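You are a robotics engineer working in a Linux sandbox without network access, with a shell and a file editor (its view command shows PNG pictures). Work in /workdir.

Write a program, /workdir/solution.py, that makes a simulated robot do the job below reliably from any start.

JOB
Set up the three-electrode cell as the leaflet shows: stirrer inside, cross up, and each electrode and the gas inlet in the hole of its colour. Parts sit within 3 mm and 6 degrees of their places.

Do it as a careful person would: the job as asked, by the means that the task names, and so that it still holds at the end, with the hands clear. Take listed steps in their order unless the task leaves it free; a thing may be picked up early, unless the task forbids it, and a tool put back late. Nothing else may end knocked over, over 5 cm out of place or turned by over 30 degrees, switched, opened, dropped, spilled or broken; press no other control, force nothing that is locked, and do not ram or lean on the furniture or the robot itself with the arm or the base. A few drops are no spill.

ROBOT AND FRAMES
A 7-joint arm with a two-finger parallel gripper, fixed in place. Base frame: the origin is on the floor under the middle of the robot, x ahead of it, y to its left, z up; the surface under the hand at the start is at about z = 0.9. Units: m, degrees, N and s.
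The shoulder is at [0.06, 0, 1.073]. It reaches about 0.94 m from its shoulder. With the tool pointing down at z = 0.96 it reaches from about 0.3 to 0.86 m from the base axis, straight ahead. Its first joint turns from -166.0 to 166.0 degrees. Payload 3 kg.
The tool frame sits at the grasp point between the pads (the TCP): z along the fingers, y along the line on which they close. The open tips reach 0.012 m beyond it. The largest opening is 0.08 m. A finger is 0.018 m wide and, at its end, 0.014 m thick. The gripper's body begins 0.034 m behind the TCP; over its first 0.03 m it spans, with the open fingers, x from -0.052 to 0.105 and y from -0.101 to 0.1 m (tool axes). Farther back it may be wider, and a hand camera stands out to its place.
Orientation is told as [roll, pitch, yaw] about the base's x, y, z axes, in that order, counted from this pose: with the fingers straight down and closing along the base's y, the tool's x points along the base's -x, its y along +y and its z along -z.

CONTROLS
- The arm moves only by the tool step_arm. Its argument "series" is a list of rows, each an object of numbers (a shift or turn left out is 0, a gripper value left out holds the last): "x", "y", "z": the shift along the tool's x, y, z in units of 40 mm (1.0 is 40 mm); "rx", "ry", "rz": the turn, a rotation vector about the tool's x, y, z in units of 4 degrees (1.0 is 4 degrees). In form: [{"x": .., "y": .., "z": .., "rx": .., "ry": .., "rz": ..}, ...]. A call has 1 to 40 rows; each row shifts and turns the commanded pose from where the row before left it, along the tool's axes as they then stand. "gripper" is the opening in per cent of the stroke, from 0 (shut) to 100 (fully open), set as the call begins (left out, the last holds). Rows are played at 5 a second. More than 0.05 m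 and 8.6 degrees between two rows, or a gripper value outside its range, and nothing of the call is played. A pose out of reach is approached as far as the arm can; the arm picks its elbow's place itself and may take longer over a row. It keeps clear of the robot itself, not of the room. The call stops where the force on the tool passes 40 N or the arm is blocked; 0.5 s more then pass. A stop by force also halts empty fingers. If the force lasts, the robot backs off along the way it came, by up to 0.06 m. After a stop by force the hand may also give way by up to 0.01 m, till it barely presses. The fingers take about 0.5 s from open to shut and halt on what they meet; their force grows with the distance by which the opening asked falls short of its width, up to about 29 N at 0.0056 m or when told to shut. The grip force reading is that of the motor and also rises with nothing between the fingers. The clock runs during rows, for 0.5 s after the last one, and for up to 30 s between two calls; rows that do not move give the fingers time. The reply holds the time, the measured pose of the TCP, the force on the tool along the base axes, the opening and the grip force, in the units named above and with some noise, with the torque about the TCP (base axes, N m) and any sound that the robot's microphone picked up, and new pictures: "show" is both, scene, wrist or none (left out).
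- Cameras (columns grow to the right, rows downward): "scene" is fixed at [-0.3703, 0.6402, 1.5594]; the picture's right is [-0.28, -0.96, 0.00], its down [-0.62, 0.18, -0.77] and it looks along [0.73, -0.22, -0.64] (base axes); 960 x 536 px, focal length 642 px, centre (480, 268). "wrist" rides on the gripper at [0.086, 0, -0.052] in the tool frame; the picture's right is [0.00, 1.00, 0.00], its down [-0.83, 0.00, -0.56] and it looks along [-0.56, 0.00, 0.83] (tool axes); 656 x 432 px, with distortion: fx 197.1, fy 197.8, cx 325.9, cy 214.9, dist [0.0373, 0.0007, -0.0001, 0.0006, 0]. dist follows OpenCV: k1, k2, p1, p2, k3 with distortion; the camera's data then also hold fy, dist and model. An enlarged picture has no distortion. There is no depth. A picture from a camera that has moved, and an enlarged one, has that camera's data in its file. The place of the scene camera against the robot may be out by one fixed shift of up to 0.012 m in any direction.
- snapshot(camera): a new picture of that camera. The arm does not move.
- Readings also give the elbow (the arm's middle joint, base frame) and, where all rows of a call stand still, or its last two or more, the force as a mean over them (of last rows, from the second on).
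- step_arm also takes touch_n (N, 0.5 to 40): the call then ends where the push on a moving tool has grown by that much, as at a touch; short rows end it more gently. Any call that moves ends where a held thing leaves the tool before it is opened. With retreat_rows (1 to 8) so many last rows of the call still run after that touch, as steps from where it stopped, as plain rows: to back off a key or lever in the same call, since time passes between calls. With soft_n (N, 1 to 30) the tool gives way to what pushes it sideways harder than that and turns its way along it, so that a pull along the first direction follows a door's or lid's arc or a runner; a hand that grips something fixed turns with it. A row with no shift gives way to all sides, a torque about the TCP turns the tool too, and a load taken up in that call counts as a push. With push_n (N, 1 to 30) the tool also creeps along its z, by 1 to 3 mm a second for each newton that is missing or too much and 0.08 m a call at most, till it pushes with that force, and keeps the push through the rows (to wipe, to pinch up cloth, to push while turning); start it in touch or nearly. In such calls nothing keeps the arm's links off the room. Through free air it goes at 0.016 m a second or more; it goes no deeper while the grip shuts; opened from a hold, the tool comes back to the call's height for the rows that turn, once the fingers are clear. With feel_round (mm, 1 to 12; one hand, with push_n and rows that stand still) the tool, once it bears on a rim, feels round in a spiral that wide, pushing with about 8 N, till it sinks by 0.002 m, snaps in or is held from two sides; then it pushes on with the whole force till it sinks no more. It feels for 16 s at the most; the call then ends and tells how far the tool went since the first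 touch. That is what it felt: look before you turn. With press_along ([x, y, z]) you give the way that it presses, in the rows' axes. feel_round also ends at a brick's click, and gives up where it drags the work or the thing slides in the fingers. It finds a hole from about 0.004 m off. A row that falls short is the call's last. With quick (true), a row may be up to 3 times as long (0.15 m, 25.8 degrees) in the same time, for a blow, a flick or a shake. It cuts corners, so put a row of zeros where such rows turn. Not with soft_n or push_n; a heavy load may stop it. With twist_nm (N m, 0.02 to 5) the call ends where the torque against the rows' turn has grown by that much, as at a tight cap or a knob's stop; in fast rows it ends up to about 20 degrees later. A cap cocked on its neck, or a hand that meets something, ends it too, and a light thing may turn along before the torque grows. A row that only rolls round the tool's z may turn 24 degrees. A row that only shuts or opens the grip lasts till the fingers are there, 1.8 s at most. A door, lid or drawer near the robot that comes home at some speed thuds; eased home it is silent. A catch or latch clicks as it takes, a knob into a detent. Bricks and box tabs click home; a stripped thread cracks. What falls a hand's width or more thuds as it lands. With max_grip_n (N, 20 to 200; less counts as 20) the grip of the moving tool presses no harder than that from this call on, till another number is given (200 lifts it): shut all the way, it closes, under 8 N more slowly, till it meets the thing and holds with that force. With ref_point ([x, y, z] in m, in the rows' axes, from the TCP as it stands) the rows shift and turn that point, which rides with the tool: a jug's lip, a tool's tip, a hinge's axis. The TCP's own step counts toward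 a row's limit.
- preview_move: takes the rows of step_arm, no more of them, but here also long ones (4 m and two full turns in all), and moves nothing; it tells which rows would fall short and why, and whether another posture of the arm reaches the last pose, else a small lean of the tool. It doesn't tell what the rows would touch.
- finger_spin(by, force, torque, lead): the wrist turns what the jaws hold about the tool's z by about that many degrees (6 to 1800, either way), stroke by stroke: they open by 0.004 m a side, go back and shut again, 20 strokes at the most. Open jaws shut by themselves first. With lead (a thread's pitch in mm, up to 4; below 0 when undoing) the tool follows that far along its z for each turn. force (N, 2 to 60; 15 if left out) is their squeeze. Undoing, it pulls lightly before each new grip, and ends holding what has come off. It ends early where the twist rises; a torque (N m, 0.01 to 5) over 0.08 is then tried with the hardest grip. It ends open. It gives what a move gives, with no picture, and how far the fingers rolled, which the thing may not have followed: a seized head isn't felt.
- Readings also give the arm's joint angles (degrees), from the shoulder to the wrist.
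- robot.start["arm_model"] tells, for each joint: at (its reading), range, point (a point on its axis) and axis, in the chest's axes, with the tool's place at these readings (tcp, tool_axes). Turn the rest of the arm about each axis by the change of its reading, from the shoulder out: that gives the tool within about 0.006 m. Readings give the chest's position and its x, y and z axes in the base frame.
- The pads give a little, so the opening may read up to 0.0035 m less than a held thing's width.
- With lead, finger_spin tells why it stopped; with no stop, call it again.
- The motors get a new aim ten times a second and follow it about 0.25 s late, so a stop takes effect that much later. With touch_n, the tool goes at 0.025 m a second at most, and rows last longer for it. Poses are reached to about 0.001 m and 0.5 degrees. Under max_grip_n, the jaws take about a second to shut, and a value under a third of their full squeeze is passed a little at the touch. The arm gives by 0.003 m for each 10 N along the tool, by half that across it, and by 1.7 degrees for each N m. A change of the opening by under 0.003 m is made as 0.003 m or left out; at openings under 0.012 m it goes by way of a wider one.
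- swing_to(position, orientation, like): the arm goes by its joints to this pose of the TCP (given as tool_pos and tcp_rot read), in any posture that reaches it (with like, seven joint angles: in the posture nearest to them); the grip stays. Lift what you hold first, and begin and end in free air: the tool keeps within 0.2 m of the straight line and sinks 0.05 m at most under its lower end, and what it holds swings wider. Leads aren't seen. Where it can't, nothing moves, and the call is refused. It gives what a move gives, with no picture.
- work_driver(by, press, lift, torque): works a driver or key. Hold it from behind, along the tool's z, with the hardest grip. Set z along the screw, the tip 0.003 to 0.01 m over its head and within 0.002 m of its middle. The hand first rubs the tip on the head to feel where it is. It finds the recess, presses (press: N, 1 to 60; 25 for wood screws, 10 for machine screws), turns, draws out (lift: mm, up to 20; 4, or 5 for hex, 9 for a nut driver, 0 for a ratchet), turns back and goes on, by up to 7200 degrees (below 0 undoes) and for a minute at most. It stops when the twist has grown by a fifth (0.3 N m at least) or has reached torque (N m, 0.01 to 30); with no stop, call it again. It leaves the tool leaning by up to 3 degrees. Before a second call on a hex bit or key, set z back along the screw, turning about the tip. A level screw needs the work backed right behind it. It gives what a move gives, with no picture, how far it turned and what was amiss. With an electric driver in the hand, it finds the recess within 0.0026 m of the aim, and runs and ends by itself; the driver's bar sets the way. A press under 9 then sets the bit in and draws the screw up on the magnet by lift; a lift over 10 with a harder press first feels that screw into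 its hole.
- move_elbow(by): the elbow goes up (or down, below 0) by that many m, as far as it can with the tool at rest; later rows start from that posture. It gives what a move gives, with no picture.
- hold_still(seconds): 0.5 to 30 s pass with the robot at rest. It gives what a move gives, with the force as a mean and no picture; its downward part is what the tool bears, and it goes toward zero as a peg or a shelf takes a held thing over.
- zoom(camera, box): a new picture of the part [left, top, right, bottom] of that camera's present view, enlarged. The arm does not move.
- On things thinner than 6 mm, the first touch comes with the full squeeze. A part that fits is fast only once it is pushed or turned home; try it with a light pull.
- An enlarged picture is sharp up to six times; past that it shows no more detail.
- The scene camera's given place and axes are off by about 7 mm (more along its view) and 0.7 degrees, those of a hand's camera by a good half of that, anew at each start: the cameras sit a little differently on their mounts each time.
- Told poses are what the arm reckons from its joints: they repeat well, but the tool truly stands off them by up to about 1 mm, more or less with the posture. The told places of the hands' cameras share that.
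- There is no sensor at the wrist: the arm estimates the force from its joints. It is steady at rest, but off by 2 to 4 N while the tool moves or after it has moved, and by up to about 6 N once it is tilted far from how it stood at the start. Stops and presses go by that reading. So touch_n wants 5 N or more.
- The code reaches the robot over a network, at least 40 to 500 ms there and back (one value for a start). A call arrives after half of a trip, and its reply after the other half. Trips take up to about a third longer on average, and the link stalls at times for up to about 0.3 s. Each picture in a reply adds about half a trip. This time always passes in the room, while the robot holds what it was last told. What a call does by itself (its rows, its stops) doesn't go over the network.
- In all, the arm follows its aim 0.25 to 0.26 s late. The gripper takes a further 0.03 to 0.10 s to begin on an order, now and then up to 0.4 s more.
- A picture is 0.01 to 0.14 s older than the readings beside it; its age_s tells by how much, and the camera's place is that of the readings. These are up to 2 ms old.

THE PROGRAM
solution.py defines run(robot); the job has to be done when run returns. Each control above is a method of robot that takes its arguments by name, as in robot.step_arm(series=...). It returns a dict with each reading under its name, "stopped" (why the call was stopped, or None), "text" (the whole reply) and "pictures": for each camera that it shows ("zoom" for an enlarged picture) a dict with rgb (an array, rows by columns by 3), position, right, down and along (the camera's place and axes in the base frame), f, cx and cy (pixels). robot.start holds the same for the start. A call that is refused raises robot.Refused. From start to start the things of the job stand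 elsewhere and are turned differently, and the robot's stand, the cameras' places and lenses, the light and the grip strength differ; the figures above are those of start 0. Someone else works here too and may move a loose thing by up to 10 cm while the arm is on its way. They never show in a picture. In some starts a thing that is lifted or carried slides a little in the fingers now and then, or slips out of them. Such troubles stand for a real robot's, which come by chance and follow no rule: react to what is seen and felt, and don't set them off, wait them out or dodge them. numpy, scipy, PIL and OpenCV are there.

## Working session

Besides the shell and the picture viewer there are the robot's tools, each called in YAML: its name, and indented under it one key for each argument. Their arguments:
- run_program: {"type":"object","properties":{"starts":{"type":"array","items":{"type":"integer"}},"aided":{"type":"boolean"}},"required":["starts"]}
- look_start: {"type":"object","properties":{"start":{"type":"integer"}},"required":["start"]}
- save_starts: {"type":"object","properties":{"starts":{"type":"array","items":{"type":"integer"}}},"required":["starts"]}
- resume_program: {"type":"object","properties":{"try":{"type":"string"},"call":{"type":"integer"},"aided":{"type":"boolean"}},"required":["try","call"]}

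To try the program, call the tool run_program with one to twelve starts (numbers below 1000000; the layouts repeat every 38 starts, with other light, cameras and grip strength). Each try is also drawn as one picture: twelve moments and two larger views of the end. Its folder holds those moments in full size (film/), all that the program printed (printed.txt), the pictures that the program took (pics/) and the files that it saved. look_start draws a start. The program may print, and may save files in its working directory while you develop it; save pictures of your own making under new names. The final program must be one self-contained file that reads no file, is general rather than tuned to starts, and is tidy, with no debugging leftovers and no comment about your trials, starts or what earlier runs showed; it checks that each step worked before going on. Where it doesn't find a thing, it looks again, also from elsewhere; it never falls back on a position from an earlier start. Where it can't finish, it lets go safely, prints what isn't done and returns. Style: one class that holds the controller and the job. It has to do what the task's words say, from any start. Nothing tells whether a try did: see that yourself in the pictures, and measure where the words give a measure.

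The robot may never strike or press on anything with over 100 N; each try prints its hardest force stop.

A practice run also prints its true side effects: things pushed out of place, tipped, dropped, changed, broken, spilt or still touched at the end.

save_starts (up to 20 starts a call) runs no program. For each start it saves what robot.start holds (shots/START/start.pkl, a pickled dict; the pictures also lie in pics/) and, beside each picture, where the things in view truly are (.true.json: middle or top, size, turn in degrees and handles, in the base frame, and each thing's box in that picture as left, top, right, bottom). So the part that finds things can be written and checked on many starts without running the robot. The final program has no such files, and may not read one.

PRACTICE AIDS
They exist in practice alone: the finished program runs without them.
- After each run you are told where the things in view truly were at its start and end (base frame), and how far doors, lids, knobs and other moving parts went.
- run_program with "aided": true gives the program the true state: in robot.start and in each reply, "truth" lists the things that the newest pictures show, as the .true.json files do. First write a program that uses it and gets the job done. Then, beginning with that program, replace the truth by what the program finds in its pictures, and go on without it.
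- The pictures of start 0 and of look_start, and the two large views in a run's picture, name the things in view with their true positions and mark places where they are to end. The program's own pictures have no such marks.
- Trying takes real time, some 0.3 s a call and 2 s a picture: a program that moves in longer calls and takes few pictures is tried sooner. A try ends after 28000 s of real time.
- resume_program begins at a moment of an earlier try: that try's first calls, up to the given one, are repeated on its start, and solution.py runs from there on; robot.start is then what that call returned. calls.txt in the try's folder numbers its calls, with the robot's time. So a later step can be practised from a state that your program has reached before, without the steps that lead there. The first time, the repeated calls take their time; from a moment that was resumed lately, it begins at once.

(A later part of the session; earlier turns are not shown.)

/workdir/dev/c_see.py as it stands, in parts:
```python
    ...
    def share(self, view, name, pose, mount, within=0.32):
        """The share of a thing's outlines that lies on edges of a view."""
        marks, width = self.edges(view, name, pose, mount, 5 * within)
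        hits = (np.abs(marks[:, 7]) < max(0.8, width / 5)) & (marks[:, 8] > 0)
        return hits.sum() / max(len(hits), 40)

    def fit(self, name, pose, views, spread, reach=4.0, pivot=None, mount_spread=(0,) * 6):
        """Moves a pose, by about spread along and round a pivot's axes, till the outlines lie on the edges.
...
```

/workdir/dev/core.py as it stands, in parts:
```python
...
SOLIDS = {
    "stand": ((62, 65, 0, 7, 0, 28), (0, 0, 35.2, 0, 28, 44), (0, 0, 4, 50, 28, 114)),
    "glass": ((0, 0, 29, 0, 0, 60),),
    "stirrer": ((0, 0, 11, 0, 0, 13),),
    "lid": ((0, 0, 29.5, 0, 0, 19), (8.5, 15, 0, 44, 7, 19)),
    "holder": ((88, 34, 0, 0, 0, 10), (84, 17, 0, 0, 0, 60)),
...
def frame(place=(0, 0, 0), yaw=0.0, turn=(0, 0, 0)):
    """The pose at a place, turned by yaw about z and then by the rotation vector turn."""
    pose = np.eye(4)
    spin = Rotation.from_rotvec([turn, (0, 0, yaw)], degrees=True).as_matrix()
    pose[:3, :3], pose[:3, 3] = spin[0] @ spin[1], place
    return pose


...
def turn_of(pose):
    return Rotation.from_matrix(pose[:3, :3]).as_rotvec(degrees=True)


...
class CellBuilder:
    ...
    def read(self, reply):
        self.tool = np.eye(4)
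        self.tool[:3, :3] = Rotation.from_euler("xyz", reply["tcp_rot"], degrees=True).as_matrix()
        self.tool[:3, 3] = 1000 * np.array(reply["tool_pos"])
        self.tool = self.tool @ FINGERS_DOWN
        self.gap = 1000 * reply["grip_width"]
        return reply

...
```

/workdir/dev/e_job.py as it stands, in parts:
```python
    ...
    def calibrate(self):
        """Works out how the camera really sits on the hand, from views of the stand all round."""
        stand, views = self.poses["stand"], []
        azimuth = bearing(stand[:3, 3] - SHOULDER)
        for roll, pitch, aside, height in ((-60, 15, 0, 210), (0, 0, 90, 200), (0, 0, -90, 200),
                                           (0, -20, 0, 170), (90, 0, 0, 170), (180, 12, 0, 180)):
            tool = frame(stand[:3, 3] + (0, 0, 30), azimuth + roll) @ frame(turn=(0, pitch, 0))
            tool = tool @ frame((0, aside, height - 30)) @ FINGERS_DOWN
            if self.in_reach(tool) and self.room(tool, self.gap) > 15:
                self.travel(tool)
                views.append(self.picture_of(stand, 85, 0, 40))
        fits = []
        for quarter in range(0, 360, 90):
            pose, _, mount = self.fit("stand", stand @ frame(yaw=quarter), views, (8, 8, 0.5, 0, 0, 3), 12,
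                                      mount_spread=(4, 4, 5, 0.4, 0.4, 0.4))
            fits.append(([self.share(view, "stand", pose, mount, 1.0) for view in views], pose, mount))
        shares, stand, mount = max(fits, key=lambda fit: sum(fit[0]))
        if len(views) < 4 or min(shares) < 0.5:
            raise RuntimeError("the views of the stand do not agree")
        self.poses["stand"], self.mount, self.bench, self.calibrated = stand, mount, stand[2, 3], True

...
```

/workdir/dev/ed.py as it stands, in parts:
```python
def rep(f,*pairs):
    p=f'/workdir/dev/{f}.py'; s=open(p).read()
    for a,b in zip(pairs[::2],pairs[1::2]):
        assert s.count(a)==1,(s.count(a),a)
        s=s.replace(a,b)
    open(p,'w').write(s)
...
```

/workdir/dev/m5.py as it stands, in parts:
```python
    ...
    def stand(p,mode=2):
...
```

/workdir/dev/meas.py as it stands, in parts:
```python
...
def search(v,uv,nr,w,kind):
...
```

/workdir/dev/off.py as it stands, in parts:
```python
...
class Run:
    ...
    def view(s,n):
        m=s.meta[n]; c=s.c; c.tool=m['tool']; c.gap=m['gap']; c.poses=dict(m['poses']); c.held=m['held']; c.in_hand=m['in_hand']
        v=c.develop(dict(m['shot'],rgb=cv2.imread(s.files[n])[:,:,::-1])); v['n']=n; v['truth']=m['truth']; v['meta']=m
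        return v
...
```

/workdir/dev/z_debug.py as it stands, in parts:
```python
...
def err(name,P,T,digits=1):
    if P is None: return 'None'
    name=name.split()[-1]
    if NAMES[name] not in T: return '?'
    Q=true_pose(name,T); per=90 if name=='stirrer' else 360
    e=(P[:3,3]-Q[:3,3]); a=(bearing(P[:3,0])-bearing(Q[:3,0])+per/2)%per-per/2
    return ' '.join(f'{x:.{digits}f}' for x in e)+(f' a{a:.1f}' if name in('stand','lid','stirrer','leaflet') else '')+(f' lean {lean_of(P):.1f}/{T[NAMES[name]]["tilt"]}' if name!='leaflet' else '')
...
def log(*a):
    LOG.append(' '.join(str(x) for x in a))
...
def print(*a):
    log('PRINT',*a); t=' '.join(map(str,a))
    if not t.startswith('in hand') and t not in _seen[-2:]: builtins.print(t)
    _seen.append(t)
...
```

```bash
cd /workdir; cat dev/off.py dev/ov.py; head -30 runs/031_start49/log.txt | cut -c1-200; python3 dev/ov.py 031_start49 3 3 5 9 11 15 37
```

```text
import sys,types,time,os; sys.path.insert(0,'/workdir/dev')
import numpy as np, cv2, pickle, glob, json
os.system('cd /workdir/dev; cat a_head.py b_init.py d_move.py c_see.py e_job.py > core.py')
exec(compile(open('/workdir/dev/core.py').read(),'/workdir/dev/core.py','exec'))
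_d=open('/workdir/dev/z_debug.py').read(); exec(_d[:_d.index('LOG=[]')])
from mont import mont
_rb=types.SimpleNamespace(start=pickle.load(open('/workdir/shots/0/start.pkl','rb')))
class Run:
    def __init__(s,run):
        s.dir=f'/workdir/runs/{run}'; s.meta,s.fits=pickle.load(open(s.dir+'/views.pkl','rb')); s.meta={m['n']:m for m in s.meta}
        s.c=CellBuilder(_rb); last=list(s.meta.values())[-1]; s.c.mount=last['mount']; s.c.white=last['white']; s.c.bench=last['bench']; s.cache={}
        s.files=dict(zip(s.meta,sorted(glob.glob(s.dir+'/pics/*_zoom.png'),key=lambda f:int(f.split('/')[-1].split('_')[0]))[-len(s.meta):]))
        s.told=list(s.meta.values())[0]['mount']
    def view(s,n):
        m=s.meta[n]; c=s.c; c.tool=m['tool']; c.gap=m['gap']; c.poses=dict(m['poses']); c.held=m['held']; c.in_hand=m['in_hand']
        v=c.develop(dict(m['shot'],rgb=cv2.imread(s.files[n])[:,:,::-1])); v['n']=n; v['truth']=m['truth']; v['meta']=m
        return v
def overlay(c,v,name,pose,zoom=1,text=''):
    im=np.clip(v['rgb']*190,0,255).astype(np.uint8)[:,:,::-1].copy()
    im=cv2.resize(im,None,fx=zoom,fy=zoom,interpolation=cv2.INTER_CUBIC)
    if pose is not None:
        m,w=c.edges(v,name,pose,c.mount,1.6); uv=c.project(v,apply(pose,m[:,:3]))
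        for u,a in zip(uv,m):
            ok=abs(a[7])<max(0.8,w/5) and a[8]
            cv2.circle(im,tuple((((u+.5)*zoom-.5)*16).astype(int).tolist()),20,(0,255,0) if ok else (255,0,255),-1,cv2.LINE_AA,4)
    cv2.putText(im,f"{v.get('n','')} {text}",(4,20),0,0.7,(0,0,255),2)
    return im
# ov.py RUN cols n n n...   overlays of the last fit of each picture
exec(open('/workdir/dev/off.py').read())
r=Run(sys.argv[1]); ims=[]
for a in sys.argv[3:]:
    if '_' in a: r=Run(a); continue
    n=int(a); v=r.view(n); f=[f for f in r.fits if n in f[1]]
    ims.append(overlay(r.c,v,f[-1][0],f[-1][2],text=f'{f[-1][0]} {f[-1][4]:.2f}') if f else overlay(r.c,v,'',None))
cols=int(sys.argv[2]); w=min(656,1600//cols); mont(ims,'/tmp/m.png',cols,w,w*2//3)
  #1 t1 rows 3  [  30.4  459.8 1255.2] [0.1, 0.0, 0.0] F [-0.6, 1.1, -0.3] w 0.0801 0.0  err [-0.1  0.4  0.2] [0. 0. 0.]
  #2 t4 rows 13  [ 215.4  469.5 1292.5] [0.0, -9.9, 71.8] F [-1.1, 0.6, 1.2] w 0.0801 0.1  err [ 0.5 -0.2 -0.4] [ 0.  -0.1  0.1]
leaflet True ?
spot stand [3] 8 ERR 7.6 15.3 0.0 a-89.8 lean 0.0/0
  #4 t11 rows 16  [ 458.3  542.9 1103.2] [0.1, 15.0, -3.0] F [0.9, 0.2, 2.0] w 0.0801 0.0  err [ 0.6  0.5 -0.5] [ 0.2  0.  -0.2]
  #6 t14 rows 12  [ 335.6  594.5 1100.8] [0.0, 0.1, 57.6] F [-2.3, 1.7, 0.9] w 0.0801 0.0  err [ 0.  -0.1  0.8] [-0.  -0.1  0.4]
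  #8 t16 rows 6  [ 486.1  496.6 1099.7] [0.1, 0.1, 57.1] F [1.6, 1.9, 2.7] w 0.0801 0.1  err [-0.8 -0.6 -0.3] [ 0.1 -0.1 -0.1]
  #10 t18 rows 4  [ 385.1  505.3 1060.9] [-0.2, -20.1, 57.1] F [0.3, 1.2, 1.4] w 0.0801 0.1  err [-0.5 -0.2 -0.5] [-0.2  0.1 -0.1]
  #12 t22 rows 17  [ 411.9  545.8 1070.3] [-0.2, 0.0, 147.4] F [-0.3, -0.7, 2.2] w 0.0801 0.1  err [-0.4  0.4  0.3] [-0.2  0.   0.2]
  #14 t26 rows 16  [ 394.   520.2 1076.6] [0.0, 12.0, -122.9] F [-0.5, 1.7, 1.4] w 0.0801 0.0  err [-0.3  0.8 -0.2] [ 0.  -0.  -0.1]
fit stand [5, 7, 9, 11, 13, 15] share 0.47 moved [ 3.8 -5.8  0.2] ERR 11.4 9.5 0.2 a179.3 lean 0.0/0
mount [ 0.4 -4.7 14. ] [ 0.45 -0.55  0.61] bench 900.18
leaflet True 1.4 0.2 0.2 a-0.4
  #16 t31 rows 4 {'gripper': 100.0} [ 394.   520.2 1076.5] [0.0, 11.9, -123.0] F [-0.4, 1.7, 1.3] w 0.0801 0.0 mean force: [-0.45, 1.75, 1.37]
  #17 t33 rows 7  [ 386.1  508.2 1145.5] [0.0, 12.0, -122.9] F [-0.2, 0.7, 0.4] w 0.0801 0.0  err [-0.2  0.1  0.5] [-0.  -0.1  0.1]
===== glass
  #18 t40 rows 29  [ 369.1  467.1 1287.1] [0.4, 3.1, 56.6] F [-1.1, 2.5, 0.4] w 0.0801 0.0  err [ 0.1  0.6 -0.1] [ 0.4 -0.1 -0.1]
spot stand [19, 20, 21, 22] 4 ERR 11.9 9.8 0.2 a179.2 lean 0.0/0
spot glass [19, 20, 21, 22] 41 ERR -0.6 1.2 0.2 lean 0.0/0
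spot stirrer [20, 21, 22] 47 ERR 0.8 2.0 0.2 a1.3 lean 0.0/0
spot lid [20, 21, 22] 7 ERR 0.1 3.6 -1.7 a-0.5 lean 0.2/0
spot yellow [20, 21, 22] 9 ERR 0.9 0.1 0.2 lean 0.0/0
spot blue [20, 21, 22] 5 ERR 0.8 0.3 0.2 lean 0.0/0
spot red [20, 21, 22] 13 ERR 0.3 -0.1 0.2 lean 0.0/0
spot green [20, 21, 22] 5 ERR 0.3 0.2 0.2 lean 0.0/0
  #23 t54 rows 8  [ 413.1  426.7 1040.4] [-0.1, 0.0, 50.1] F [-0.7, 0.1, 2.6] w 0.0801 0.0  err [-0.6  2.   0.2] [-0.1  0.   0.1]
  #24 t56 rows 4 {'gripper': 100.0} [ 412.9  426.9 1040.5] [-0.2, 0.0, 50.1] F [-0.8, 0.2, 2.6] w 0.0801 0.1 mean force: [-0.76, 0.1, 2.65]
spot glass [25] 4 ERR -0.6 0.4 0.2 lean 0.0/0
  #26 t58 rows 3  [ 469.5  379.4 1020.1] [-0.1, 0.0, 50.1] F [-1.0, 2.8, 1.9] w 0.0801 0.1  err [ 0.1  0.1 -0.1] [-0.1  0.   0.1]
grip glass r 558 roll 7 slant 0 80 True room 24.0
```

View /tmp/m.png

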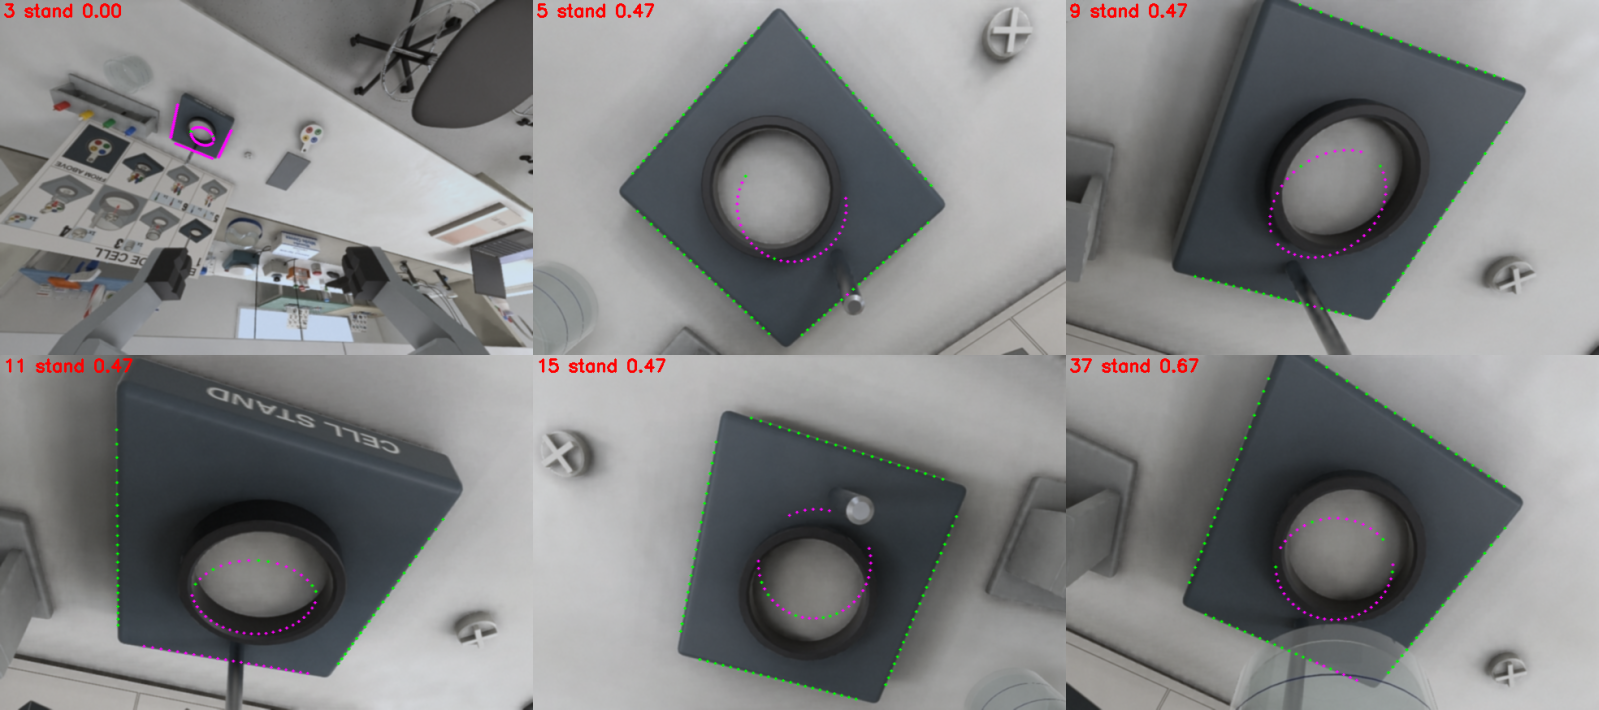

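```bash
cd /workdir; nproc; ls runs | wc -l; cat > /tmp/cal.py <<'E'
exec(open('/workdir/dev/off.py').read())
from multiprocessing import Pool
cv2.setNumThreads(1)
def one(run):
    try:
        r=Run(run)
        f=[f for f in r.fits if f[0]=='stand' and len(f[1])>3]
        if not f: return run+' none'
        ns=f[-1][1]; views=[r.view(n) for n in ns]; c=r.c
        c.mount=r.told; stand=r.meta[ns[0]]['poses']['stand']; T=r.meta[ns[-1]]['truth']
        out=''; fits=[]
        for k in range(2):
            for quarter in range(0,360,90):
                guess=stand@frame((0,7,0),quarter)@frame((0,-7,0))
                pose,_,mount=c.fit('stand',guess,views,(8,8,0.5,0,0,3),12,mount_spread=(4,4,5,.4,.4,.4))
                fits.append(([c.share(v,'stand',pose,mount,1.0) for v in views],pose,mount))
            shares,stand,c.mount=max(fits,key=lambda f:sum(f[0]))
            wrong=[np.mean(f[0]) for f in fits if abs(turn_of(inv(f[1])@stand)[2])>30]
            d=inv(r.told)@c.mount
            out+=f' | min {min(shares):.2f} mean {np.mean(shares):.2f} wrong {max(wrong):.2f} '+err('stand',stand,T).split(' lean')[0]+(f' m {d[:3,3].round(1)}' if k else '')
        return run+out
    except Exception as e: return run+' EXC '+repr(e)
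runs=sorted(d for d in os.listdir('/workdir/runs') if os.path.exists(f'/workdir/runs/{d}/views.pkl') and d>='022')
with Pool(8) as p:
    for l in p.imap(one,runs): print(l,flush=True)
E
OMP_NUM_THREADS=1 OPENBLAS_NUM_THREADS=1 python3 /tmp/cal.py > /tmp/cal.txt; wc -l /tmp/cal.txt; cut -c1-175 /tmp/cal.txt | tail -50; awk '{print $4}' /tmp/cal.txt | sort -n | head -5;  awk '{print $6}' /tmp/cal.txt | sort -n | head -5; awk '{print $8}' /tmp/cal.txt | sort -n | tail -5
```

```text
2
104
37 /tmp/cal.txt
022_start0 | min 0.86 mean 0.94 wrong 0.74 0.0 -0.5 0.4 a0.1 | min 0.86 mean 0.94 wrong 0.74 0.0 -0.5 0.4 a0.1 m [1.7 0.  5.8]
022_start16 | min 0.87 mean 0.92 wrong 0.69 -0.2 0.2 0.4 a0.3 | min 0.87 mean 0.92 wrong 0.70 -0.2 0.2 0.4 a0.3 m [-0.9 -2.   6.1]
025_start0 | min 0.71 mean 0.91 wrong 0.73 0.2 -0.3 -0.1 a0.1 | min 0.71 mean 0.91 wrong 0.73 0.2 -0.3 -0.1 a0.1 m [ 1.4 -1.1  6.3]
025_start11 | min 0.88 mean 0.94 wrong 0.73 0.4 -0.4 0.9 a-0.5 | min 0.88 mean 0.94 wrong 0.73 0.4 -0.4 0.9 a-0.5 m [-2.5  1.8 -9.3]
025_start16 | min 0.89 mean 0.94 wrong 0.69 -0.3 0.1 0.5 a0.4 | min 0.89 mean 0.94 wrong 0.69 -0.3 0.1 0.5 a0.4 m [-1.  -1.9  6. ]
026_start0 | min 0.84 mean 0.90 wrong 0.69 -0.4 -0.2 0.4 a0.1 | min 0.84 mean 0.90 wrong 0.69 -0.4 -0.2 0.4 a0.1 m [ 1.2 -0.4  5.8]
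026_start11 | min 0.87 mean 0.94 wrong 0.71 0.6 -0.3 0.2 a-0.6 | min 0.87 mean 0.94 wrong 0.72 0.6 -0.3 0.2 a-0.6 m [-3.   1.2 -8.3]
026_start16 | min 0.88 mean 0.93 wrong 0.69 -0.3 0.2 -0.7 a0.3 | min 0.88 mean 0.93 wrong 0.70 -0.3 0.2 -0.7 a0.3 m [-1.1 -2.4  7.1]
026_start7 | min 0.86 mean 0.93 wrong 0.71 0.8 0.2 0.7 a-0.2 | min 0.86 mean 0.93 wrong 0.71 0.8 0.2 0.7 a-0.2 m [-5.3  0.8 -6.8]
027_start0 | min 0.86 mean 0.94 wrong 0.72 0.0 -0.4 0.7 a0.1 | min 0.86 mean 0.94 wrong 0.72 0.0 -0.4 0.7 a0.1 m [ 1.3 -0.1  5.5]
027_start16 | min 0.88 mean 0.93 wrong 0.70 -0.3 0.2 0.3 a0.4 | min 0.88 mean 0.93 wrong 0.70 -0.3 0.2 0.3 a0.4 m [-1.  -2.   6.4]
027_start17 | min 0.88 mean 0.94 wrong 0.72 0.3 -0.1 0.1 a0.4 | min 0.88 mean 0.94 wrong 0.72 0.3 -0.1 0.1 a0.4 m [ 2.8 -3.8  3.4]
027_start3 | min 0.76 mean 0.87 wrong 0.49 -0.5 0.3 0.3 a-0.5 | min 0.76 mean 0.87 wrong 0.49 -0.5 0.3 0.3 a-0.5 m [-2.  -6.  -7.8]
028_start1 | min 0.86 mean 0.93 wrong 0.68 -0.2 0.4 -0.3 a-0.0 | min 0.86 mean 0.93 wrong 0.68 -0.2 0.4 -0.3 a-0.0 m [-1.9  0.2  9.4]
028_start12 | min 0.87 mean 0.94 wrong 0.70 0.2 0.5 0.8 a0.2 | min 0.87 mean 0.94 wrong 0.70 0.2 0.5 0.8 a0.2 m [-0.2 -1.1 -3.4]
028_start14 | min 0.87 mean 0.92 wrong 0.70 0.1 -0.4 1.1 a0.2 | min 0.87 mean 0.92 wrong 0.70 0.1 -0.4 1.1 a0.2 m [-1.1  1.5  3.9]
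028_start18 | min 0.86 mean 0.91 wrong 0.68 0.5 -0.3 0.6 a-0.2 | min 0.86 mean 0.91 wrong 0.68 0.5 -0.3 0.6 a-0.2 m [0.6 1.5 7.2]
028_start19 | min 0.85 mean 0.93 wrong 0.70 -0.3 0.0 0.5 a-0.1 | min 0.85 mean 0.93 wrong 0.70 -0.3 0.0 0.5 a-0.1 m [-1.8 -4.7  5.8]
028_start4 | min 0.79 mean 0.91 wrong 0.68 -0.6 0.2 -0.1 a0.1 | min 0.80 mean 0.91 wrong 0.68 -0.6 0.2 -0.1 a0.1 m [4.3 0.3 3.4]
029_start1 | min 0.85 mean 0.92 wrong 0.68 -0.4 0.3 0.5 a-0.0 | min 0.85 mean 0.92 wrong 0.68 -0.4 0.3 0.5 a-0.0 m [-1.3  0.9  8.6]
029_start12 | min 0.85 mean 0.94 wrong 0.70 0.2 0.4 0.6 a-0.0 | min 0.85 mean 0.94 wrong 0.70 0.2 0.4 0.8 a-0.0 m [ 0.6 -1.2 -3.5]
029_start19 | min 0.86 mean 0.94 wrong 0.69 -0.3 0.0 0.1 a0.0 | min 0.86 mean 0.94 wrong 0.70 -0.3 0.0 0.1 a0.0 m [-2.1 -5.4  6.2]
030_start1 | min 0.86 mean 0.92 wrong 0.70 0.5 0.3 0.4 a0.1 | min 0.86 mean 0.92 wrong 0.71 0.5 0.3 0.5 a0.1 m [-2.   0.6  8.7]
030_start12 | min 0.86 mean 0.94 wrong 0.70 0.2 0.5 1.0 a0.2 | min 0.86 mean 0.94 wrong 0.71 0.2 0.5 1.0 a0.2 m [ 0.1 -1.1 -3.8]
030_start19 | min 0.86 mean 0.93 wrong 0.71 -0.2 0.1 0.1 a-0.0 | min 0.86 mean 0.93 wrong 0.71 -0.2 0.1 0.1 a-0.0 m [-2.3 -5.4  6.2]
031_start38 | min 0.86 mean 0.94 wrong 0.73 0.3 -0.4 0.6 a0.3 | min 0.86 mean 0.94 wrong 0.74 0.3 -0.4 0.6 a0.3 m [ 0.2 -0.4  1.7]
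031_start40 | min 0.88 mean 0.94 wrong 0.70 0.6 -0.5 0.1 a0.5 | min 0.88 mean 0.94 wrong 0.70 0.6 -0.5 0.1 a0.5 m [-1.6 -2.7  2.8]
031_start41 | min 0.87 mean 0.93 wrong 0.70 0.9 -0.1 0.3 a0.4 | min 0.87 mean 0.93 wrong 0.70 0.9 -0.1 0.3 a0.4 m [ 0.3 -6.1 -6.9]
031_start43 | min 0.85 mean 0.93 wrong 0.71 0.4 0.0 0.6 a0.2 | min 0.85 mean 0.93 wrong 0.71 0.4 0.0 0.6 a0.2 m [ 2.1  2.5 -3. ]
031_start44 | min 0.84 mean 0.93 wrong 0.69 -0.5 0.4 -0.1 a0.1 | min 0.84 mean 0.93 wrong 0.69 -0.5 0.4 -0.1 a0.1 m [0.7 5.8 2.1]
031_start45 | min 0.87 mean 0.94 wrong 0.71 -0.6 0.6 0.9 a-0.2 | min 0.87 mean 0.94 wrong 0.71 -0.6 0.6 0.9 a-0.2 m [ 2.2 -3.2 -5.4]
031_start46 | min 0.90 mean 0.94 wrong 0.70 0.1 -0.0 0.7 a-0.0 | min 0.90 mean 0.94 wrong 0.70 0.1 -0.0 0.7 a-0.0 m [-2.9 -1.4  5.6]
031_start47 | min 0.89 mean 0.93 wrong 0.71 0.0 0.4 0.5 a0.3 | min 0.89 mean 0.93 wrong 0.72 0.0 0.4 0.5 a0.3 m [-1.6  1.3  0.5]
031_start48 | min 0.87 mean 0.94 wrong 0.73 -0.3 -0.2 0.1 a-0.4 | min 0.87 mean 0.94 wrong 0.73 -0.3 -0.2 0.1 a-0.4 m [-2.2 -6.5  5.6]
031_start49 | min 0.85 mean 0.94 wrong 0.70 0.9 0.4 0.6 a-0.6 | min 0.85 mean 0.94 wrong 0.71 0.9 0.4 0.7 a-0.6 m [ 0.5 -4.3 13.6]
031_start51 | min 0.85 mean 0.92 wrong 0.68 0.2 0.3 0.3 a0.5 | min 0.85 mean 0.92 wrong 0.68 0.2 0.3 0.3 a0.5 m [-1.7 -1.2 -3. ]
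031_start53 | min 0.86 mean 0.94 wrong 0.70 0.3 -0.1 0.3 a0.1 | min 0.86 mean 0.94 wrong 0.70 0.3 -0.1 0.3 a0.1 m [-1.6  0.  -3.5]
0.71
0.76
0.79
0.84
0.84
0.87
0.90
0.91
0.91
0.91
0.73
0.73
0.73
0.73
0.74
```

```bash
cd /workdir; python3 - <<'E'
exec(open('dev/ed.py').read())
rep('e_job.py','''        fits = []
        for quarter in range(0, 360, 90):
            pose, _, mount = self.fit("stand", stand @ frame(yaw=quarter), views, (8, 8, 0.5, 0, 0, 3), 12,
                                      mount_spread=(4, 4, 5, 0.4, 0.4, 0.4))
            fits.append(([self.share(view, "stand", pose, mount, 1.0) for view in views], pose, mount))
        shares, stand, mount = max(fits, key=lambda fit: sum(fit[0]))
        if len(views) < 4 or min(shares) < 0.5:
            raise RuntimeError("the views of the stand do not agree")
''','''        if len(views) < 4:
            raise RuntimeError("there is no room to look at the stand")
        fits, plate = [], frame((0, SOLIDS["stand"][0][3], 0))
        for quarter in range(0, 720, 90):
            pose, _, mount = self.fit("stand", stand @ plate @ frame(yaw=quarter) @ inv(plate), views,
                                      (8, 8, 0.5, 0, 0, 3), 12, mount_spread=(4, 4, 5, 0.4, 0.4, 0.4))
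            fits.append(([self.share(view, "stand", pose, mount, 1.0) for view in views], pose, mount))
            shares, best, mount = max(fits, key=lambda fit: sum(fit[0]))
            stand = best if quarter == 270 else stand
        if min(shares) < 0.5 or np.mean(shares) < 0.78:
            raise RuntimeError("the views of the stand do not agree")
        stand = best
''')
E
cat dev/ed.py; for r in 031_start41 031_start43 031_start44 031_start46; do echo == $r; grep -n -B12 -A1 "did not close" runs/$r/log.txt | cut -c1-260 | head -16; done
```

```text
def rep(f,*pairs):
    p=f'/workdir/dev/{f}.py'; s=open(p).read()
    for a,b in zip(pairs[::2],pairs[1::2]):
        assert s.count(a)==1,(s.count(a),a)
        s=s.replace(a,b)
    open(p,'w').write(s)
def swap(f,start,end,new):
    p=f'/workdir/dev/{f}.py'; s=open(p).read(); a=s.index(start); b=s.index(end,a+1) if end else len(s)
    open(p,'w').write(s[:a]+new+s[b:])
== 031_start41
66-  #56 t100 rows 3  [315.6 625.1 991.8] [0.1, -0.2, 77.2] F [0.0, 2.3, -0.2] w 0.0799 0.0  err [-0.4  0.2 -0.8] [0.1 0.2 0.1]
67-grip stirrer r 676 roll 9 slant 0 30 True room 41.2
68-spot stirrer [57] 3 ERR 0.2 -0.8 0.3 a0.3 lean 0.0/0
69-fit stirrer [55, 57] share 0.90 moved [ 0.  -0.   0.4] ERR 0.2 -0.9 0.8 a0.2 lean 0.1/0
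70-  #58 t102 rows 4 {'gripper': 37.5} [315.4 625.1 992.1] [0.0, -0.2, 77.2] F [0.9, 2.2, -0.2] w 0.0296 0.0 mean force: [0.89, 2.16, -0.27]
71-  #59 t103 rows 3  [315.8 625.3 978.3] [0.0, -0.2, 77.2] F [-0.2, 2.2, 0.7] w 0.0296 0.0  err [0.5 0.5 0.2] [-0.   0.1  0. ]
72-  #60 t105 rows 7 {'touch_n': 7.0} [314.8 625.  953.2] [0.0, -0.2, 77.2] F [-1.0, 1.3, -0.9] w 0.0296 0.0  err [-0.1 -0.4  0.1] [ 0. -0.  0.]
73-  #61 t107 rows 6 {'touch_n': 7.0} [314.6 624.9 933. ] [0.0, -0.2, 77.2] F [-2.3, 2.1, 0.9] w 0.0296 0.0  err [-0.2 -0.6 -0.1] [ 0. -0.  0.]
74-  #62 t109 rows 4 {'touch_n': 7.0} [315.8 624.4 923.1] [0.0, -0.2, 77.2] F [-1.4, -0.7, 2.6] w 0.0296 0.0  err [-0.5  0.7  0. ] [ 0. -0.  0.]
75-  #63 t110 rows 4 {'gripper': 17.5} [316.  624.2 923.3] [0.0, 0.1, 77.2] F [-1.1, -0.7, 1.3] w 0.0136 0.1 mean force: [-1.08, -0.67, 1.66]
76-  #64 t112 rows 4 {'gripper': 25.499999999999996} [316.  624.3 923.3] [0.0, 0.1, 77.2] F [-1.1, -0.6, 1.5] w 0.0207 0.1 mean force: [-1.13, -0.69, 1.35]
77-  #65 t114 rows 4 {'gripper': 17.5} [316.  624.3 923.3] [0.0, 0.1, 77.2] F [-1.1, -0.5, 1.3] w 0.0136 0.1 mean force: [-1.13, -0.67, 1.36]
78:PRINT Trouble: the fingers did not close on the stirrer as they should.
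79-  #66 t115 rows 4 {'gripper': 30.0} [316.  624.3 923.3] [0.0, 0.1, 77.2] F [-1.2, -0.6, 1.4] w 0.0238 0.0 mean force: [-1.16, -0.66, 1.35]
== 031_start43
69-  #58 t113 rows 3  [399.2 646.6 992.7] [0.2, -0.1, 75.8] F [-0.3, 0.3, 0.0] w 0.079 0.1  err [ 0.  -0.1 -0.2] [0.2 0.1 0. ]
70-grip stirrer r 730 roll 13 slant 0 30 True room 31.9
71-spot stirrer [59] 3 ERR -0.1 0.6 0.6 a-0.5 lean 0.0/0
72-fit stirrer [57, 59] share 0.94 moved [-0.   0.   0.1] ERR -0.3 0.1 1.7 a-0.3 lean 0.1/0
73-  #60 t116 rows 4 {'gripper': 37.5} [399.1 646.6 992.6] [0.1, -0.1, 75.8] F [-0.2, 0.3, -0.1] w 0.03 0.1 mean force: [-0.24, 0.22, -0.07]
74-  #61 t117 rows 3  [398.5 646.7 979.4] [-0.4, -0.1, 75.8] F [-0.1, 0.4, 1.6] w 0.03 0.0  err [ 0.6 -0.2  0.4] [-0.3  0.1  0.1]
75-  #62 t119 rows 7 {'touch_n': 7.0} [398.7 646.1 954.3] [-0.4, -0.1, 75.8] F [0.5, -0.8, 1.6] w 0.03 0.0  err [0.  0.1 0.3] [-0. -0. -0.]
76-  #63 t121 rows 6 {'touch_n': 7.0} [398.5 646.  933.6] [-0.3, -0.1, 75.8] F [0.1, 1.8, 0.1] w 0.03 0.0  err [-0.1 -0.1 -0.4] [ 0.1 -0.  -0. ]
77-  #64 t123 rows 4 {'touch_n': 7.0} [398.5 646.2 924. ] [-0.3, -0.1, 75.8] F [-0.6, -0.1, 0.9] w 0.03 0.1  err [ 0.1 -0.2  0. ] [ 0. -0.  0.]
78-  #65 t125 rows 4 {'gripper': 17.5} [398.5 646.2 924.1] [-0.3, -0.1, 75.8] F [-0.6, -0.2, 0.9] w 0.014 0.1 mean force: [-0.53, -0.13, 0.88]
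79-  #66 t126 rows 4 {'gripper': 25.499999999999996} [398.5 646.2 924.1] [-0.3, -0.1, 75.8] F [-0.6, -0.2, 0.8] w 0.02 0.0 mean force: [-0.54, -0.13, 0.86]
80-  #67 t128 rows 4 {'gripper': 17.5} [398.5 646.2 924.1] [-0.3, -0.1, 75.8] F [-0.5, -0.1, 0.8] w 0.014 0.1 mean force: [-0.55, -0.13, 0.86]
81:PRINT Trouble: the fingers did not close on the stirrer as they should.
82-  #68 t130 rows 4 {'gripper': 30.0} [398.5 646.2 924.1] [-0.3, -0.1, 75.8] F [-0.5, -0.1, 0.9] w 0.024 0.1 mean force: [-0.53, -0.11, 0.85]
== 031_start44
68-  #57 t112 rows 3  [-13.3 718.3 991.9] [0.0, -0.4, 116.8] F [0.5, -0.3, 0.3] w 0.08 0.0  err [ 0.1  0.6 -0.3] [-0.   0.4 -0.3]
69-grip stirrer r 722 roll 21 slant 0 30 True room 43.3
70-spot stirrer [58] 3 ERR 0.2 0.3 -0.1 a-0.2 lean 0.0/0
71-fit stirrer [56, 58] share 0.89 moved [-0.  -0.1  0. ] ERR 0.2 0.2 -0.1 a-0.1 lean 0.1/0
72-  #59 t114 rows 4 {'gripper': 37.5} [-13.2 718.4 992.1] [-0.1, -0.4, 116.9] F [0.5, -0.2, 0.3] w 0.0296 0.0 mean force: [0.55, -0.28, 0.32]
73-  #60 t116 rows 3  [-13.4 718.2 978.4] [0.0, 0.3, 116.9] F [-1.4, -0.1, 0.1] w 0.0296 0.1  err [-0.1  0.4  1.2] [-0.  -0.4  0. ]
74-  #61 t118 rows 7 {'touch_n': 7.0} [-14.3 717.4 951.7] [0.0, 0.3, 116.9] F [-1.6, 0.0, -0.4] w 0.0296 0.1  err [-0.4 -0.8 -0.5] [ 0. -0. -0.]
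75-  #62 t119 rows 5 {'touch_n': 7.0} [-14.2 717.9 931.6] [0.0, 0.3, 116.9] F [-2.2, -0.4, -2.3] w 0.0296 0.0  err [-0.  -0.5 -0.6] [ 0. -0. -0.]
76-  #63 t121 rows 4 {'touch_n': 7.0} [-13.6 718.2 922.4] [0.0, 0.3, 116.9] F [-1.3, -0.8, -0.6] w 0.0296 0.0  err [-0.1  0.2  0.2] [ 0. -0. -0.]
77-  #64 t122 rows 4 {'gripper': 17.5} [-13.6 718.2 922.5] [0.0, 0.3, 116.9] F [-1.3, -0.7, -0.7] w 0.0136 0.0 mean force: [-1.23, -0.73, -0.72]
78-  #65 t124 rows 4 {'gripper': 25.499999999999996} [-13.6 718.2 922.4] [0.0, 0.3, 116.9] F [-1.3, -0.7, -0.7] w 0.0206 0.0 mean force: [-1.23, -0.76, -0.71]
79-  #66 t126 rows 4 {'gripper': 17.5} [-13.6 718.2 922.4] [0.0, 0.3, 116.9] F [-1.2, -0.7, -0.7] w 0.0136 0.1 mean force: [-1.22, -0.77, -0.69]
80:PRINT Trouble: the fingers did not close on the stirrer as they should.
81-  #67 t127 rows 4 {'gripper': 30.0} [-13.6 718.2 922.5] [0.0, 0.3, 116.9] F [-1.3, -0.7, -0.7] w 0.0238 0.0 mean force: [-1.22, -0.74, -0.72]
== 031_start46
104-  #85 t167 rows 3  [395.8 496.8 993.6] [-0.1, 0.0, 74.8] F [-0.1, 0.9, -0.5] w 0.08 0.1  err [-0.7  0.   0.4] [-0.1  0.   0.1]
105-grip stirrer r 600 roll 19 slant 0 30 True room 5.2
106-spot stirrer [86] 3 ERR -0.1 -0.0 0.9 a-0.1 lean 0.0/0
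107-fit stirrer [84, 86] share 0.76 moved [-0.1  0.3  0. ] ERR -0.1 0.4 0.6 a-0.0 lean 0.1/0
108-  #87 t170 rows 4 {'gripper': 37.5} [395.9 496.7 993.8] [0.0, 0.0, 74.8] F [-0.1, 1.1, -0.6] w 0.0302 0.0 mean force: [-0.09, 1.18, -0.39]
109-  #88 t171 rows 3  [395.8 498.  978.1] [0.0, 0.0, 74.8] F [-1.2, 1.9, 0.2] w 0.0302 0.0  err [ 0.4 -0.1  0.2] [ 0.1  0.1 -0.2]
110-  #89 t174 rows 7 {'touch_n': 7.0} [395.5 496.9 952.9] [0.0, 0.0, 74.8] F [0.4, 0.9, 1.4] w 0.0302 0.0  err [-0.7 -0.1 -0. ] [0. 0. 0.]
111-  #90 t176 rows 6 {'touch_n': 7.0} [395.6 497.2 932.5] [0.0, 0.0, 74.8] F [-0.6, 1.6, 1.8] w 0.0302 0.1  err [-0.3 -0.2 -0.4] [0. 0. 0.]
112-  #91 t177 rows 4 {'touch_n': 7.0} [395.7 497.5 923.4] [0.0, 0.0, 74.8] F [0.1, 2.6, 0.2] w 0.0302 0.0  err [-0.  -0.2  0.5] [0. 0. 0.]
113-  #92 t179 rows 4 {'gripper': 17.5} [395.6 497.5 923.4] [0.0, 0.0, 74.8] F [0.3, 2.5, 0.1] w 0.0143 0.0 mean force: [0.31, 2.61, 0.14]
114-  #93 t181 rows 4 {'gripper': 25.499999999999996} [395.7 497.5 923.5] [0.0, 0.0, 74.8] F [0.4, 2.7, 0.2] w 0.0203 0.1 mean force: [0.3, 2.59, 0.13]
115-  #94 t183 rows 4 {'gripper': 17.5} [395.6 497.5 923.5] [0.0, 0.0, 74.8] F [0.3, 2.5, 0.0] w 0.0143 0.0 mean force: [0.32, 2.57, 0.16]
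116:PRINT Trouble: the fingers did not close on the stirrer as they should.
117-  #95 t184 rows 4 {'gripper': 30.0} [395.6 497.5 923.4] [0.0, 0.0, 74.8] F [0.5, 2.5, 0.2] w 0.0243 0.1 mean force: [0.32, 2.57, 0.15]Traceback (most recent call last):
  File "<stdin>", line 2, in <module>
  File "<string>", line 2, in rep
FileNotFoundError: [Errno 2] No such file or directory: '/workdir/dev/e_job.py.py'
```

```bash
cd /workdir; python3 - <<'E'
exec(open('dev/ed.py').read())
rep('e_job','''        fits = []
        for quarter in range(0, 360, 90):
            pose, _, mount = self.fit("stand", stand @ frame(yaw=quarter), views, (8, 8, 0.5, 0, 0, 3), 12,
                                      mount_spread=(4, 4, 5, 0.4, 0.4, 0.4))
            fits.append(([self.share(view, "stand", pose, mount, 1.0) for view in views], pose, mount))
        shares, stand, mount = max(fits, key=lambda fit: sum(fit[0]))
        if len(views) < 4 or min(shares) < 0.5:
            raise RuntimeError("the views of the stand do not agree")
''','''        if len(views) < 4:
            raise RuntimeError("there is no room to look at the stand")
        fits, plate = [], frame((0, SOLIDS["stand"][0][3], 0))
        for _ in range(2):
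            for quarter in range(0, 360, 90):
                pose, _, mount = self.fit("stand", stand @ plate @ frame(yaw=quarter) @ inv(plate), views,
                                          (8, 8, 0.5, 0, 0, 3), 12, mount_spread=(4, 4, 5, 0.4, 0.4, 0.4))
                fits.append(([self.share(view, "stand", pose, mount, 1.0) for view in views], pose, mount))
            shares, stand, mount = max(fits, key=lambda fit: sum(fit[0]))
        if min(shares) < 0.5 or np.mean(shares) < 0.78:
            raise RuntimeError("the views of the stand do not agree")
''')
E
cat > /tmp/st.py <<'E'
import re,glob,sys
rows=[]
for f in sorted(glob.glob('/workdir/runs/*/log.txt')):
    run=f.split('/')[-2]
    if run<sys.argv[1]: continue
    L=open(f).read().split('\n')
    for i,l in enumerate(L):
        if "'gripper': 17.5" in l and i+2<len(L) and "'gripper': 25.4" in L[i+1]:
            z=float(re.search(r'\[\s*(-?[\d.]+)\s+(-?[\d.]+)\s+([\d.]+)\s*\]',l).group(3))
            w=[re.search(r' w ([\d.]+) ([\d.]+)',x).groups() for x in (l,L[i+2])]
            fit=[x for x in L[:i] if x.startswith('fit stirrer')][-1].split('ERR')[1].split(' lean')[0]
            bench=[x for x in L[:i] if x.startswith('mount')][-1].split('bench')[1]
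            nxt=[x for x in L[i:] if x.startswith(('PRINT','spot stirrer','====='))][:2]
            rows.append((z,run,w,fit,bench,' ; '.join(n[:60] for n in nxt)))
for r in sorted(rows): print(*r)
E
python3 /tmp/st.py 022 | cut -c1-210
```

```text
921.4 028_start4 [('0.0153', '18.8'), ('0.0153', '18.4')]  -0.7 -0.5 -0.6 a0.1  899.94 spot stirrer [77] 2 ERR -0.4 -0.1 -0.1 a-0.4 lean 0.0/0 ; ===== lid
921.8 031_start48 [('0.0153', '18.0'), ('0.0153', '18.1')]  0.0 0.0 -0.2 a-0.1  900.1 spot stirrer [77] 2 ERR -0.3 -0.4 0.1 a-0.5 lean 0.0/0 ; ===== lid
921.9 030_start19 [('0.0154', '18.1'), ('0.0154', '19.8')]  -0.5 0.0 -0.1 a0.1  900.08 spot stirrer [97] 2 ERR -0.3 -0.1 0.1 a0.3 lean 0.0/0 ; ===== lid
922.0 031_start53 [('0.0153', '18.2'), ('0.0153', '19.9')]  -0.4 0.4 -0.8 a-0.2  900.33 spot stirrer [77] 2 ERR 0.6 -0.8 0.3 a0.3 lean 0.0/0 ; ===== lid
922.1 025_start16 [('0.0154', '18.1'), ('0.0154', '18.7')]  0.0 0.0 0.0 a0.2  900.45 spot stirrer [79] 2 ERR -0.2 -0.5 0.5 a0.5 lean 0.0/0 ; PRINT draw [6.5 1.2] 9.0
922.1 030_start1 [('0.0154', '16.7'), ('0.0154', '16.2')]  0.2 -0.2 -0.3 a0.3  900.45 spot stirrer [141] 2 ERR 0.3 -0.5 0.4 a0.0 lean 0.0/0 ; ===== lid
922.3 028_start12 [('0.0154', '18.0'), ('0.0154', '18.1')]  0.3 -0.1 0.5 a0.4  900.76 spot stirrer [77] 2 ERR -0.5 0.2 0.8 a-0.1 lean 0.0/0 ; ===== lid
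922.3 031_start41 [('0.0153', '18.8'), ('0.0153', '20.1')]  0.5 -0.7 0.0 a0.1  900.27 spot stirrer [97] 2 ERR 0.8 -0.4 0.3 a-0.4 lean 0.0/0 ; ===== lid
922.4 029_start12 [('0.0154', '17.8'), ('0.0154', '18.4')]  -1.2 -0.4 1.0 a-0.2  900.65 spot stirrer [118] 2 ERR -1.1 -0.2 0.6 a-0.4 lean 0.0/0 ; ===== lid
922.4 030_start19 [('0.0136', '0.0'), ('0.0136', '0.2')]  -0.2 0.1 0.3 a0.2  900.08 PRINT Trouble: the fingers did not close on the stirrer as t ; ===== stirrer
922.4 031_start40 [('0.0155', '17.1'), ('0.0152', '18.4')]  1.0 -0.8 0.1 a0.3  900.09 spot stirrer [106] 2 ERR 0.4 -1.0 0.1 a-0.2 lean 0.0/0 ; ===== lid
922.4 031_start44 [('0.0154', '20.6'), ('0.0154', '16.7')]  0.1 0.2 0.1 a0.1  899.9 spot stirrer [98] 2 ERR 0.0 -0.2 -0.1 a-0.3 lean 0.0/0 ; ===== lid
922.5 031_start44 [('0.0136', '0.0'), ('0.0136', '0.1')]  0.2 0.2 -0.1 a-0.1  899.9 PRINT Trouble: the fingers did not close on the stirrer as t ; ===== stirrer
922.5 031_start46 [('0.0155', '18.2'), ('0.0155', '17.8')]  -0.2 0.2 0.6 a0.3  900.69 spot stirrer [155] 2 ERR -0.1 -0.5 0.7 a-0.5 lean 0.0/0 ; ===== lid
922.7 031_start45 [('0.0153', '20.9'), ('0.0153', '21.2')]  0.2 0.6 0.5 a-0.1  900.91 spot stirrer [77] 2 ERR -0.8 -0.0 0.9 a0.0 lean 0.0/0 ; ===== lid
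922.9 031_start43 [('0.0155', '17.6'), ('0.0155', '17.4')]  -0.9 0.4 0.8 a0.5  900.64 spot stirrer [149] 2 ERR -0.1 1.1 0.6 a0.5 lean 0.0/0 ; ===== lid
923.1 028_start14 [('0.0153', '19.0'), ('0.0153', '19.3')]  -0.2 -0.2 1.0 a0.2  901.13 spot stirrer [145] 2 ERR 0.3 0.1 1.1 a0.4 lean 0.0/0 ; ===== lid
923.1 028_start14 [('0.0153', '19.7'), ('0.0153', '19.1')]  0.8 0.3 1.0 a0.2  901.13 PRINT Trouble: the arm did not get where it was sent. ; ===== stirrer
923.1 029_start1 [('0.0154', '16.6'), ('0.0154', '20.3')]  0.3 0.1 0.7 a0.5  900.53 spot stirrer [136] 2 ERR -0.1 -0.1 0.5 a-0.4 lean 0.0/0 ; ===== lid
923.1 031_start51 [('0.0153', '20.6'), ('0.0153', '20.1')]  -1.3 -0.6 1.2 a0.8  900.32 spot stirrer [77] 2 ERR 0.1 0.2 0.3 a-0.0 lean 0.0/0 ; ===== lid
923.2 031_start38 [('0.0155', '16.5'), ('0.0153', '18.8')]  -0.1 -0.5 0.9 a0.4  900.57 spot stirrer [106] 2 ERR -0.9 -0.2 0.6 a0.2 lean 0.0/0 ; ===== lid
923.3 031_start41 [('0.0136', '0.1'), ('0.0136', '0.1')]  0.2 -0.9 0.8 a0.2  900.27 PRINT Trouble: the fingers did not close on the stirrer as t ; ===== stirrer
923.4 031_start46 [('0.0143', '0.0'), ('0.0143', '0.0')]  -0.1 0.4 0.6 a-0.0  900.69 PRINT Trouble: the fingers did not close on the stirrer as t ; ===== stirrer
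923.5 028_start19 [('0.0154', '19.0'), ('0.0154', '17.1')]  -0.1 0.2 0.7 a0.2  900.47 spot stirrer [77] 2 ERR -0.5 0.2 0.5 a0.1 lean 0.0/0 ; ===== lid
923.6 029_start19 [('0.0154', '17.9'), ('0.0154', '19.9')]  -0.4 0.1 0.6 a0.3  900.07 spot stirrer [77] 2 ERR -0.7 0.6 0.1 a0.0 lean 0.0/0 ; ===== lid
923.6 030_start12 [('0.0154', '19.1'), ('0.0154', '18.4')]  0.2 -0.4 1.3 a0.2  901.01 spot stirrer [77] 2 ERR -1.4 -0.2 1.0 a-0.0 lean 0.0/0 ; ===== lid
923.8 028_start18 [('0.0154', '20.6'), ('0.0154', '20.6')]  -0.9 -0.3 1.2 a0.9  900.6 PRINT Trouble: the arm did not get where it was sent. ; ===== stirrer
924.0 031_start43 [('0.0152', '17.3'), ('0.0152', '17.8')]  -0.4 0.6 1.3 a0.4  900.64 PRINT Trouble: the stirrer slipped out of the fingers. ; ===== stirrer
924.1 025_start11 [('0.0156', '17.9'), ('0.0156', '17.2')]  -0.4 -0.2 0.9 a0.4  900.86 spot stirrer [81] 2 ERR -0.5 -0.7 0.9 a-0.3 lean 0.0/0 ; PRINT draw [8.2 2.1] -3.0
924.1 031_start43 [('0.014', '0.1'), ('0.014', '0.1')]  -0.3 0.1 1.7 a-0.3  900.64 PRINT Trouble: the fingers did not close on the stirrer as t ; ===== stirrer
924.1 031_start47 [('0.0152', '17.7'), ('0.0152', '18.4')]  -0.3 -1.2 1.5 a0.2  900.49 spot stirrer [106] 2 ERR -0.3 -0.4 0.5 a-0.5 lean 0.0/0 ; ===== lid
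925.2 029_start12 [('0.0135', '0.1'), ('0.0137', '0.1')]  0.3 -1.3 2.2 a0.1  900.65 PRINT Trouble: the fingers did not close on the stirrer as t ; ===== stirrer
929.7 028_start18 [('0.0154', '17.2'), ('0.0154', '19.8')]  -0.0 -0.5 0.7 a0.5  900.6 spot stirrer [114] 2 ERR 0.4 -1.4 0.6 a-0.2 lean 0.0/0 ; ===== lid
```

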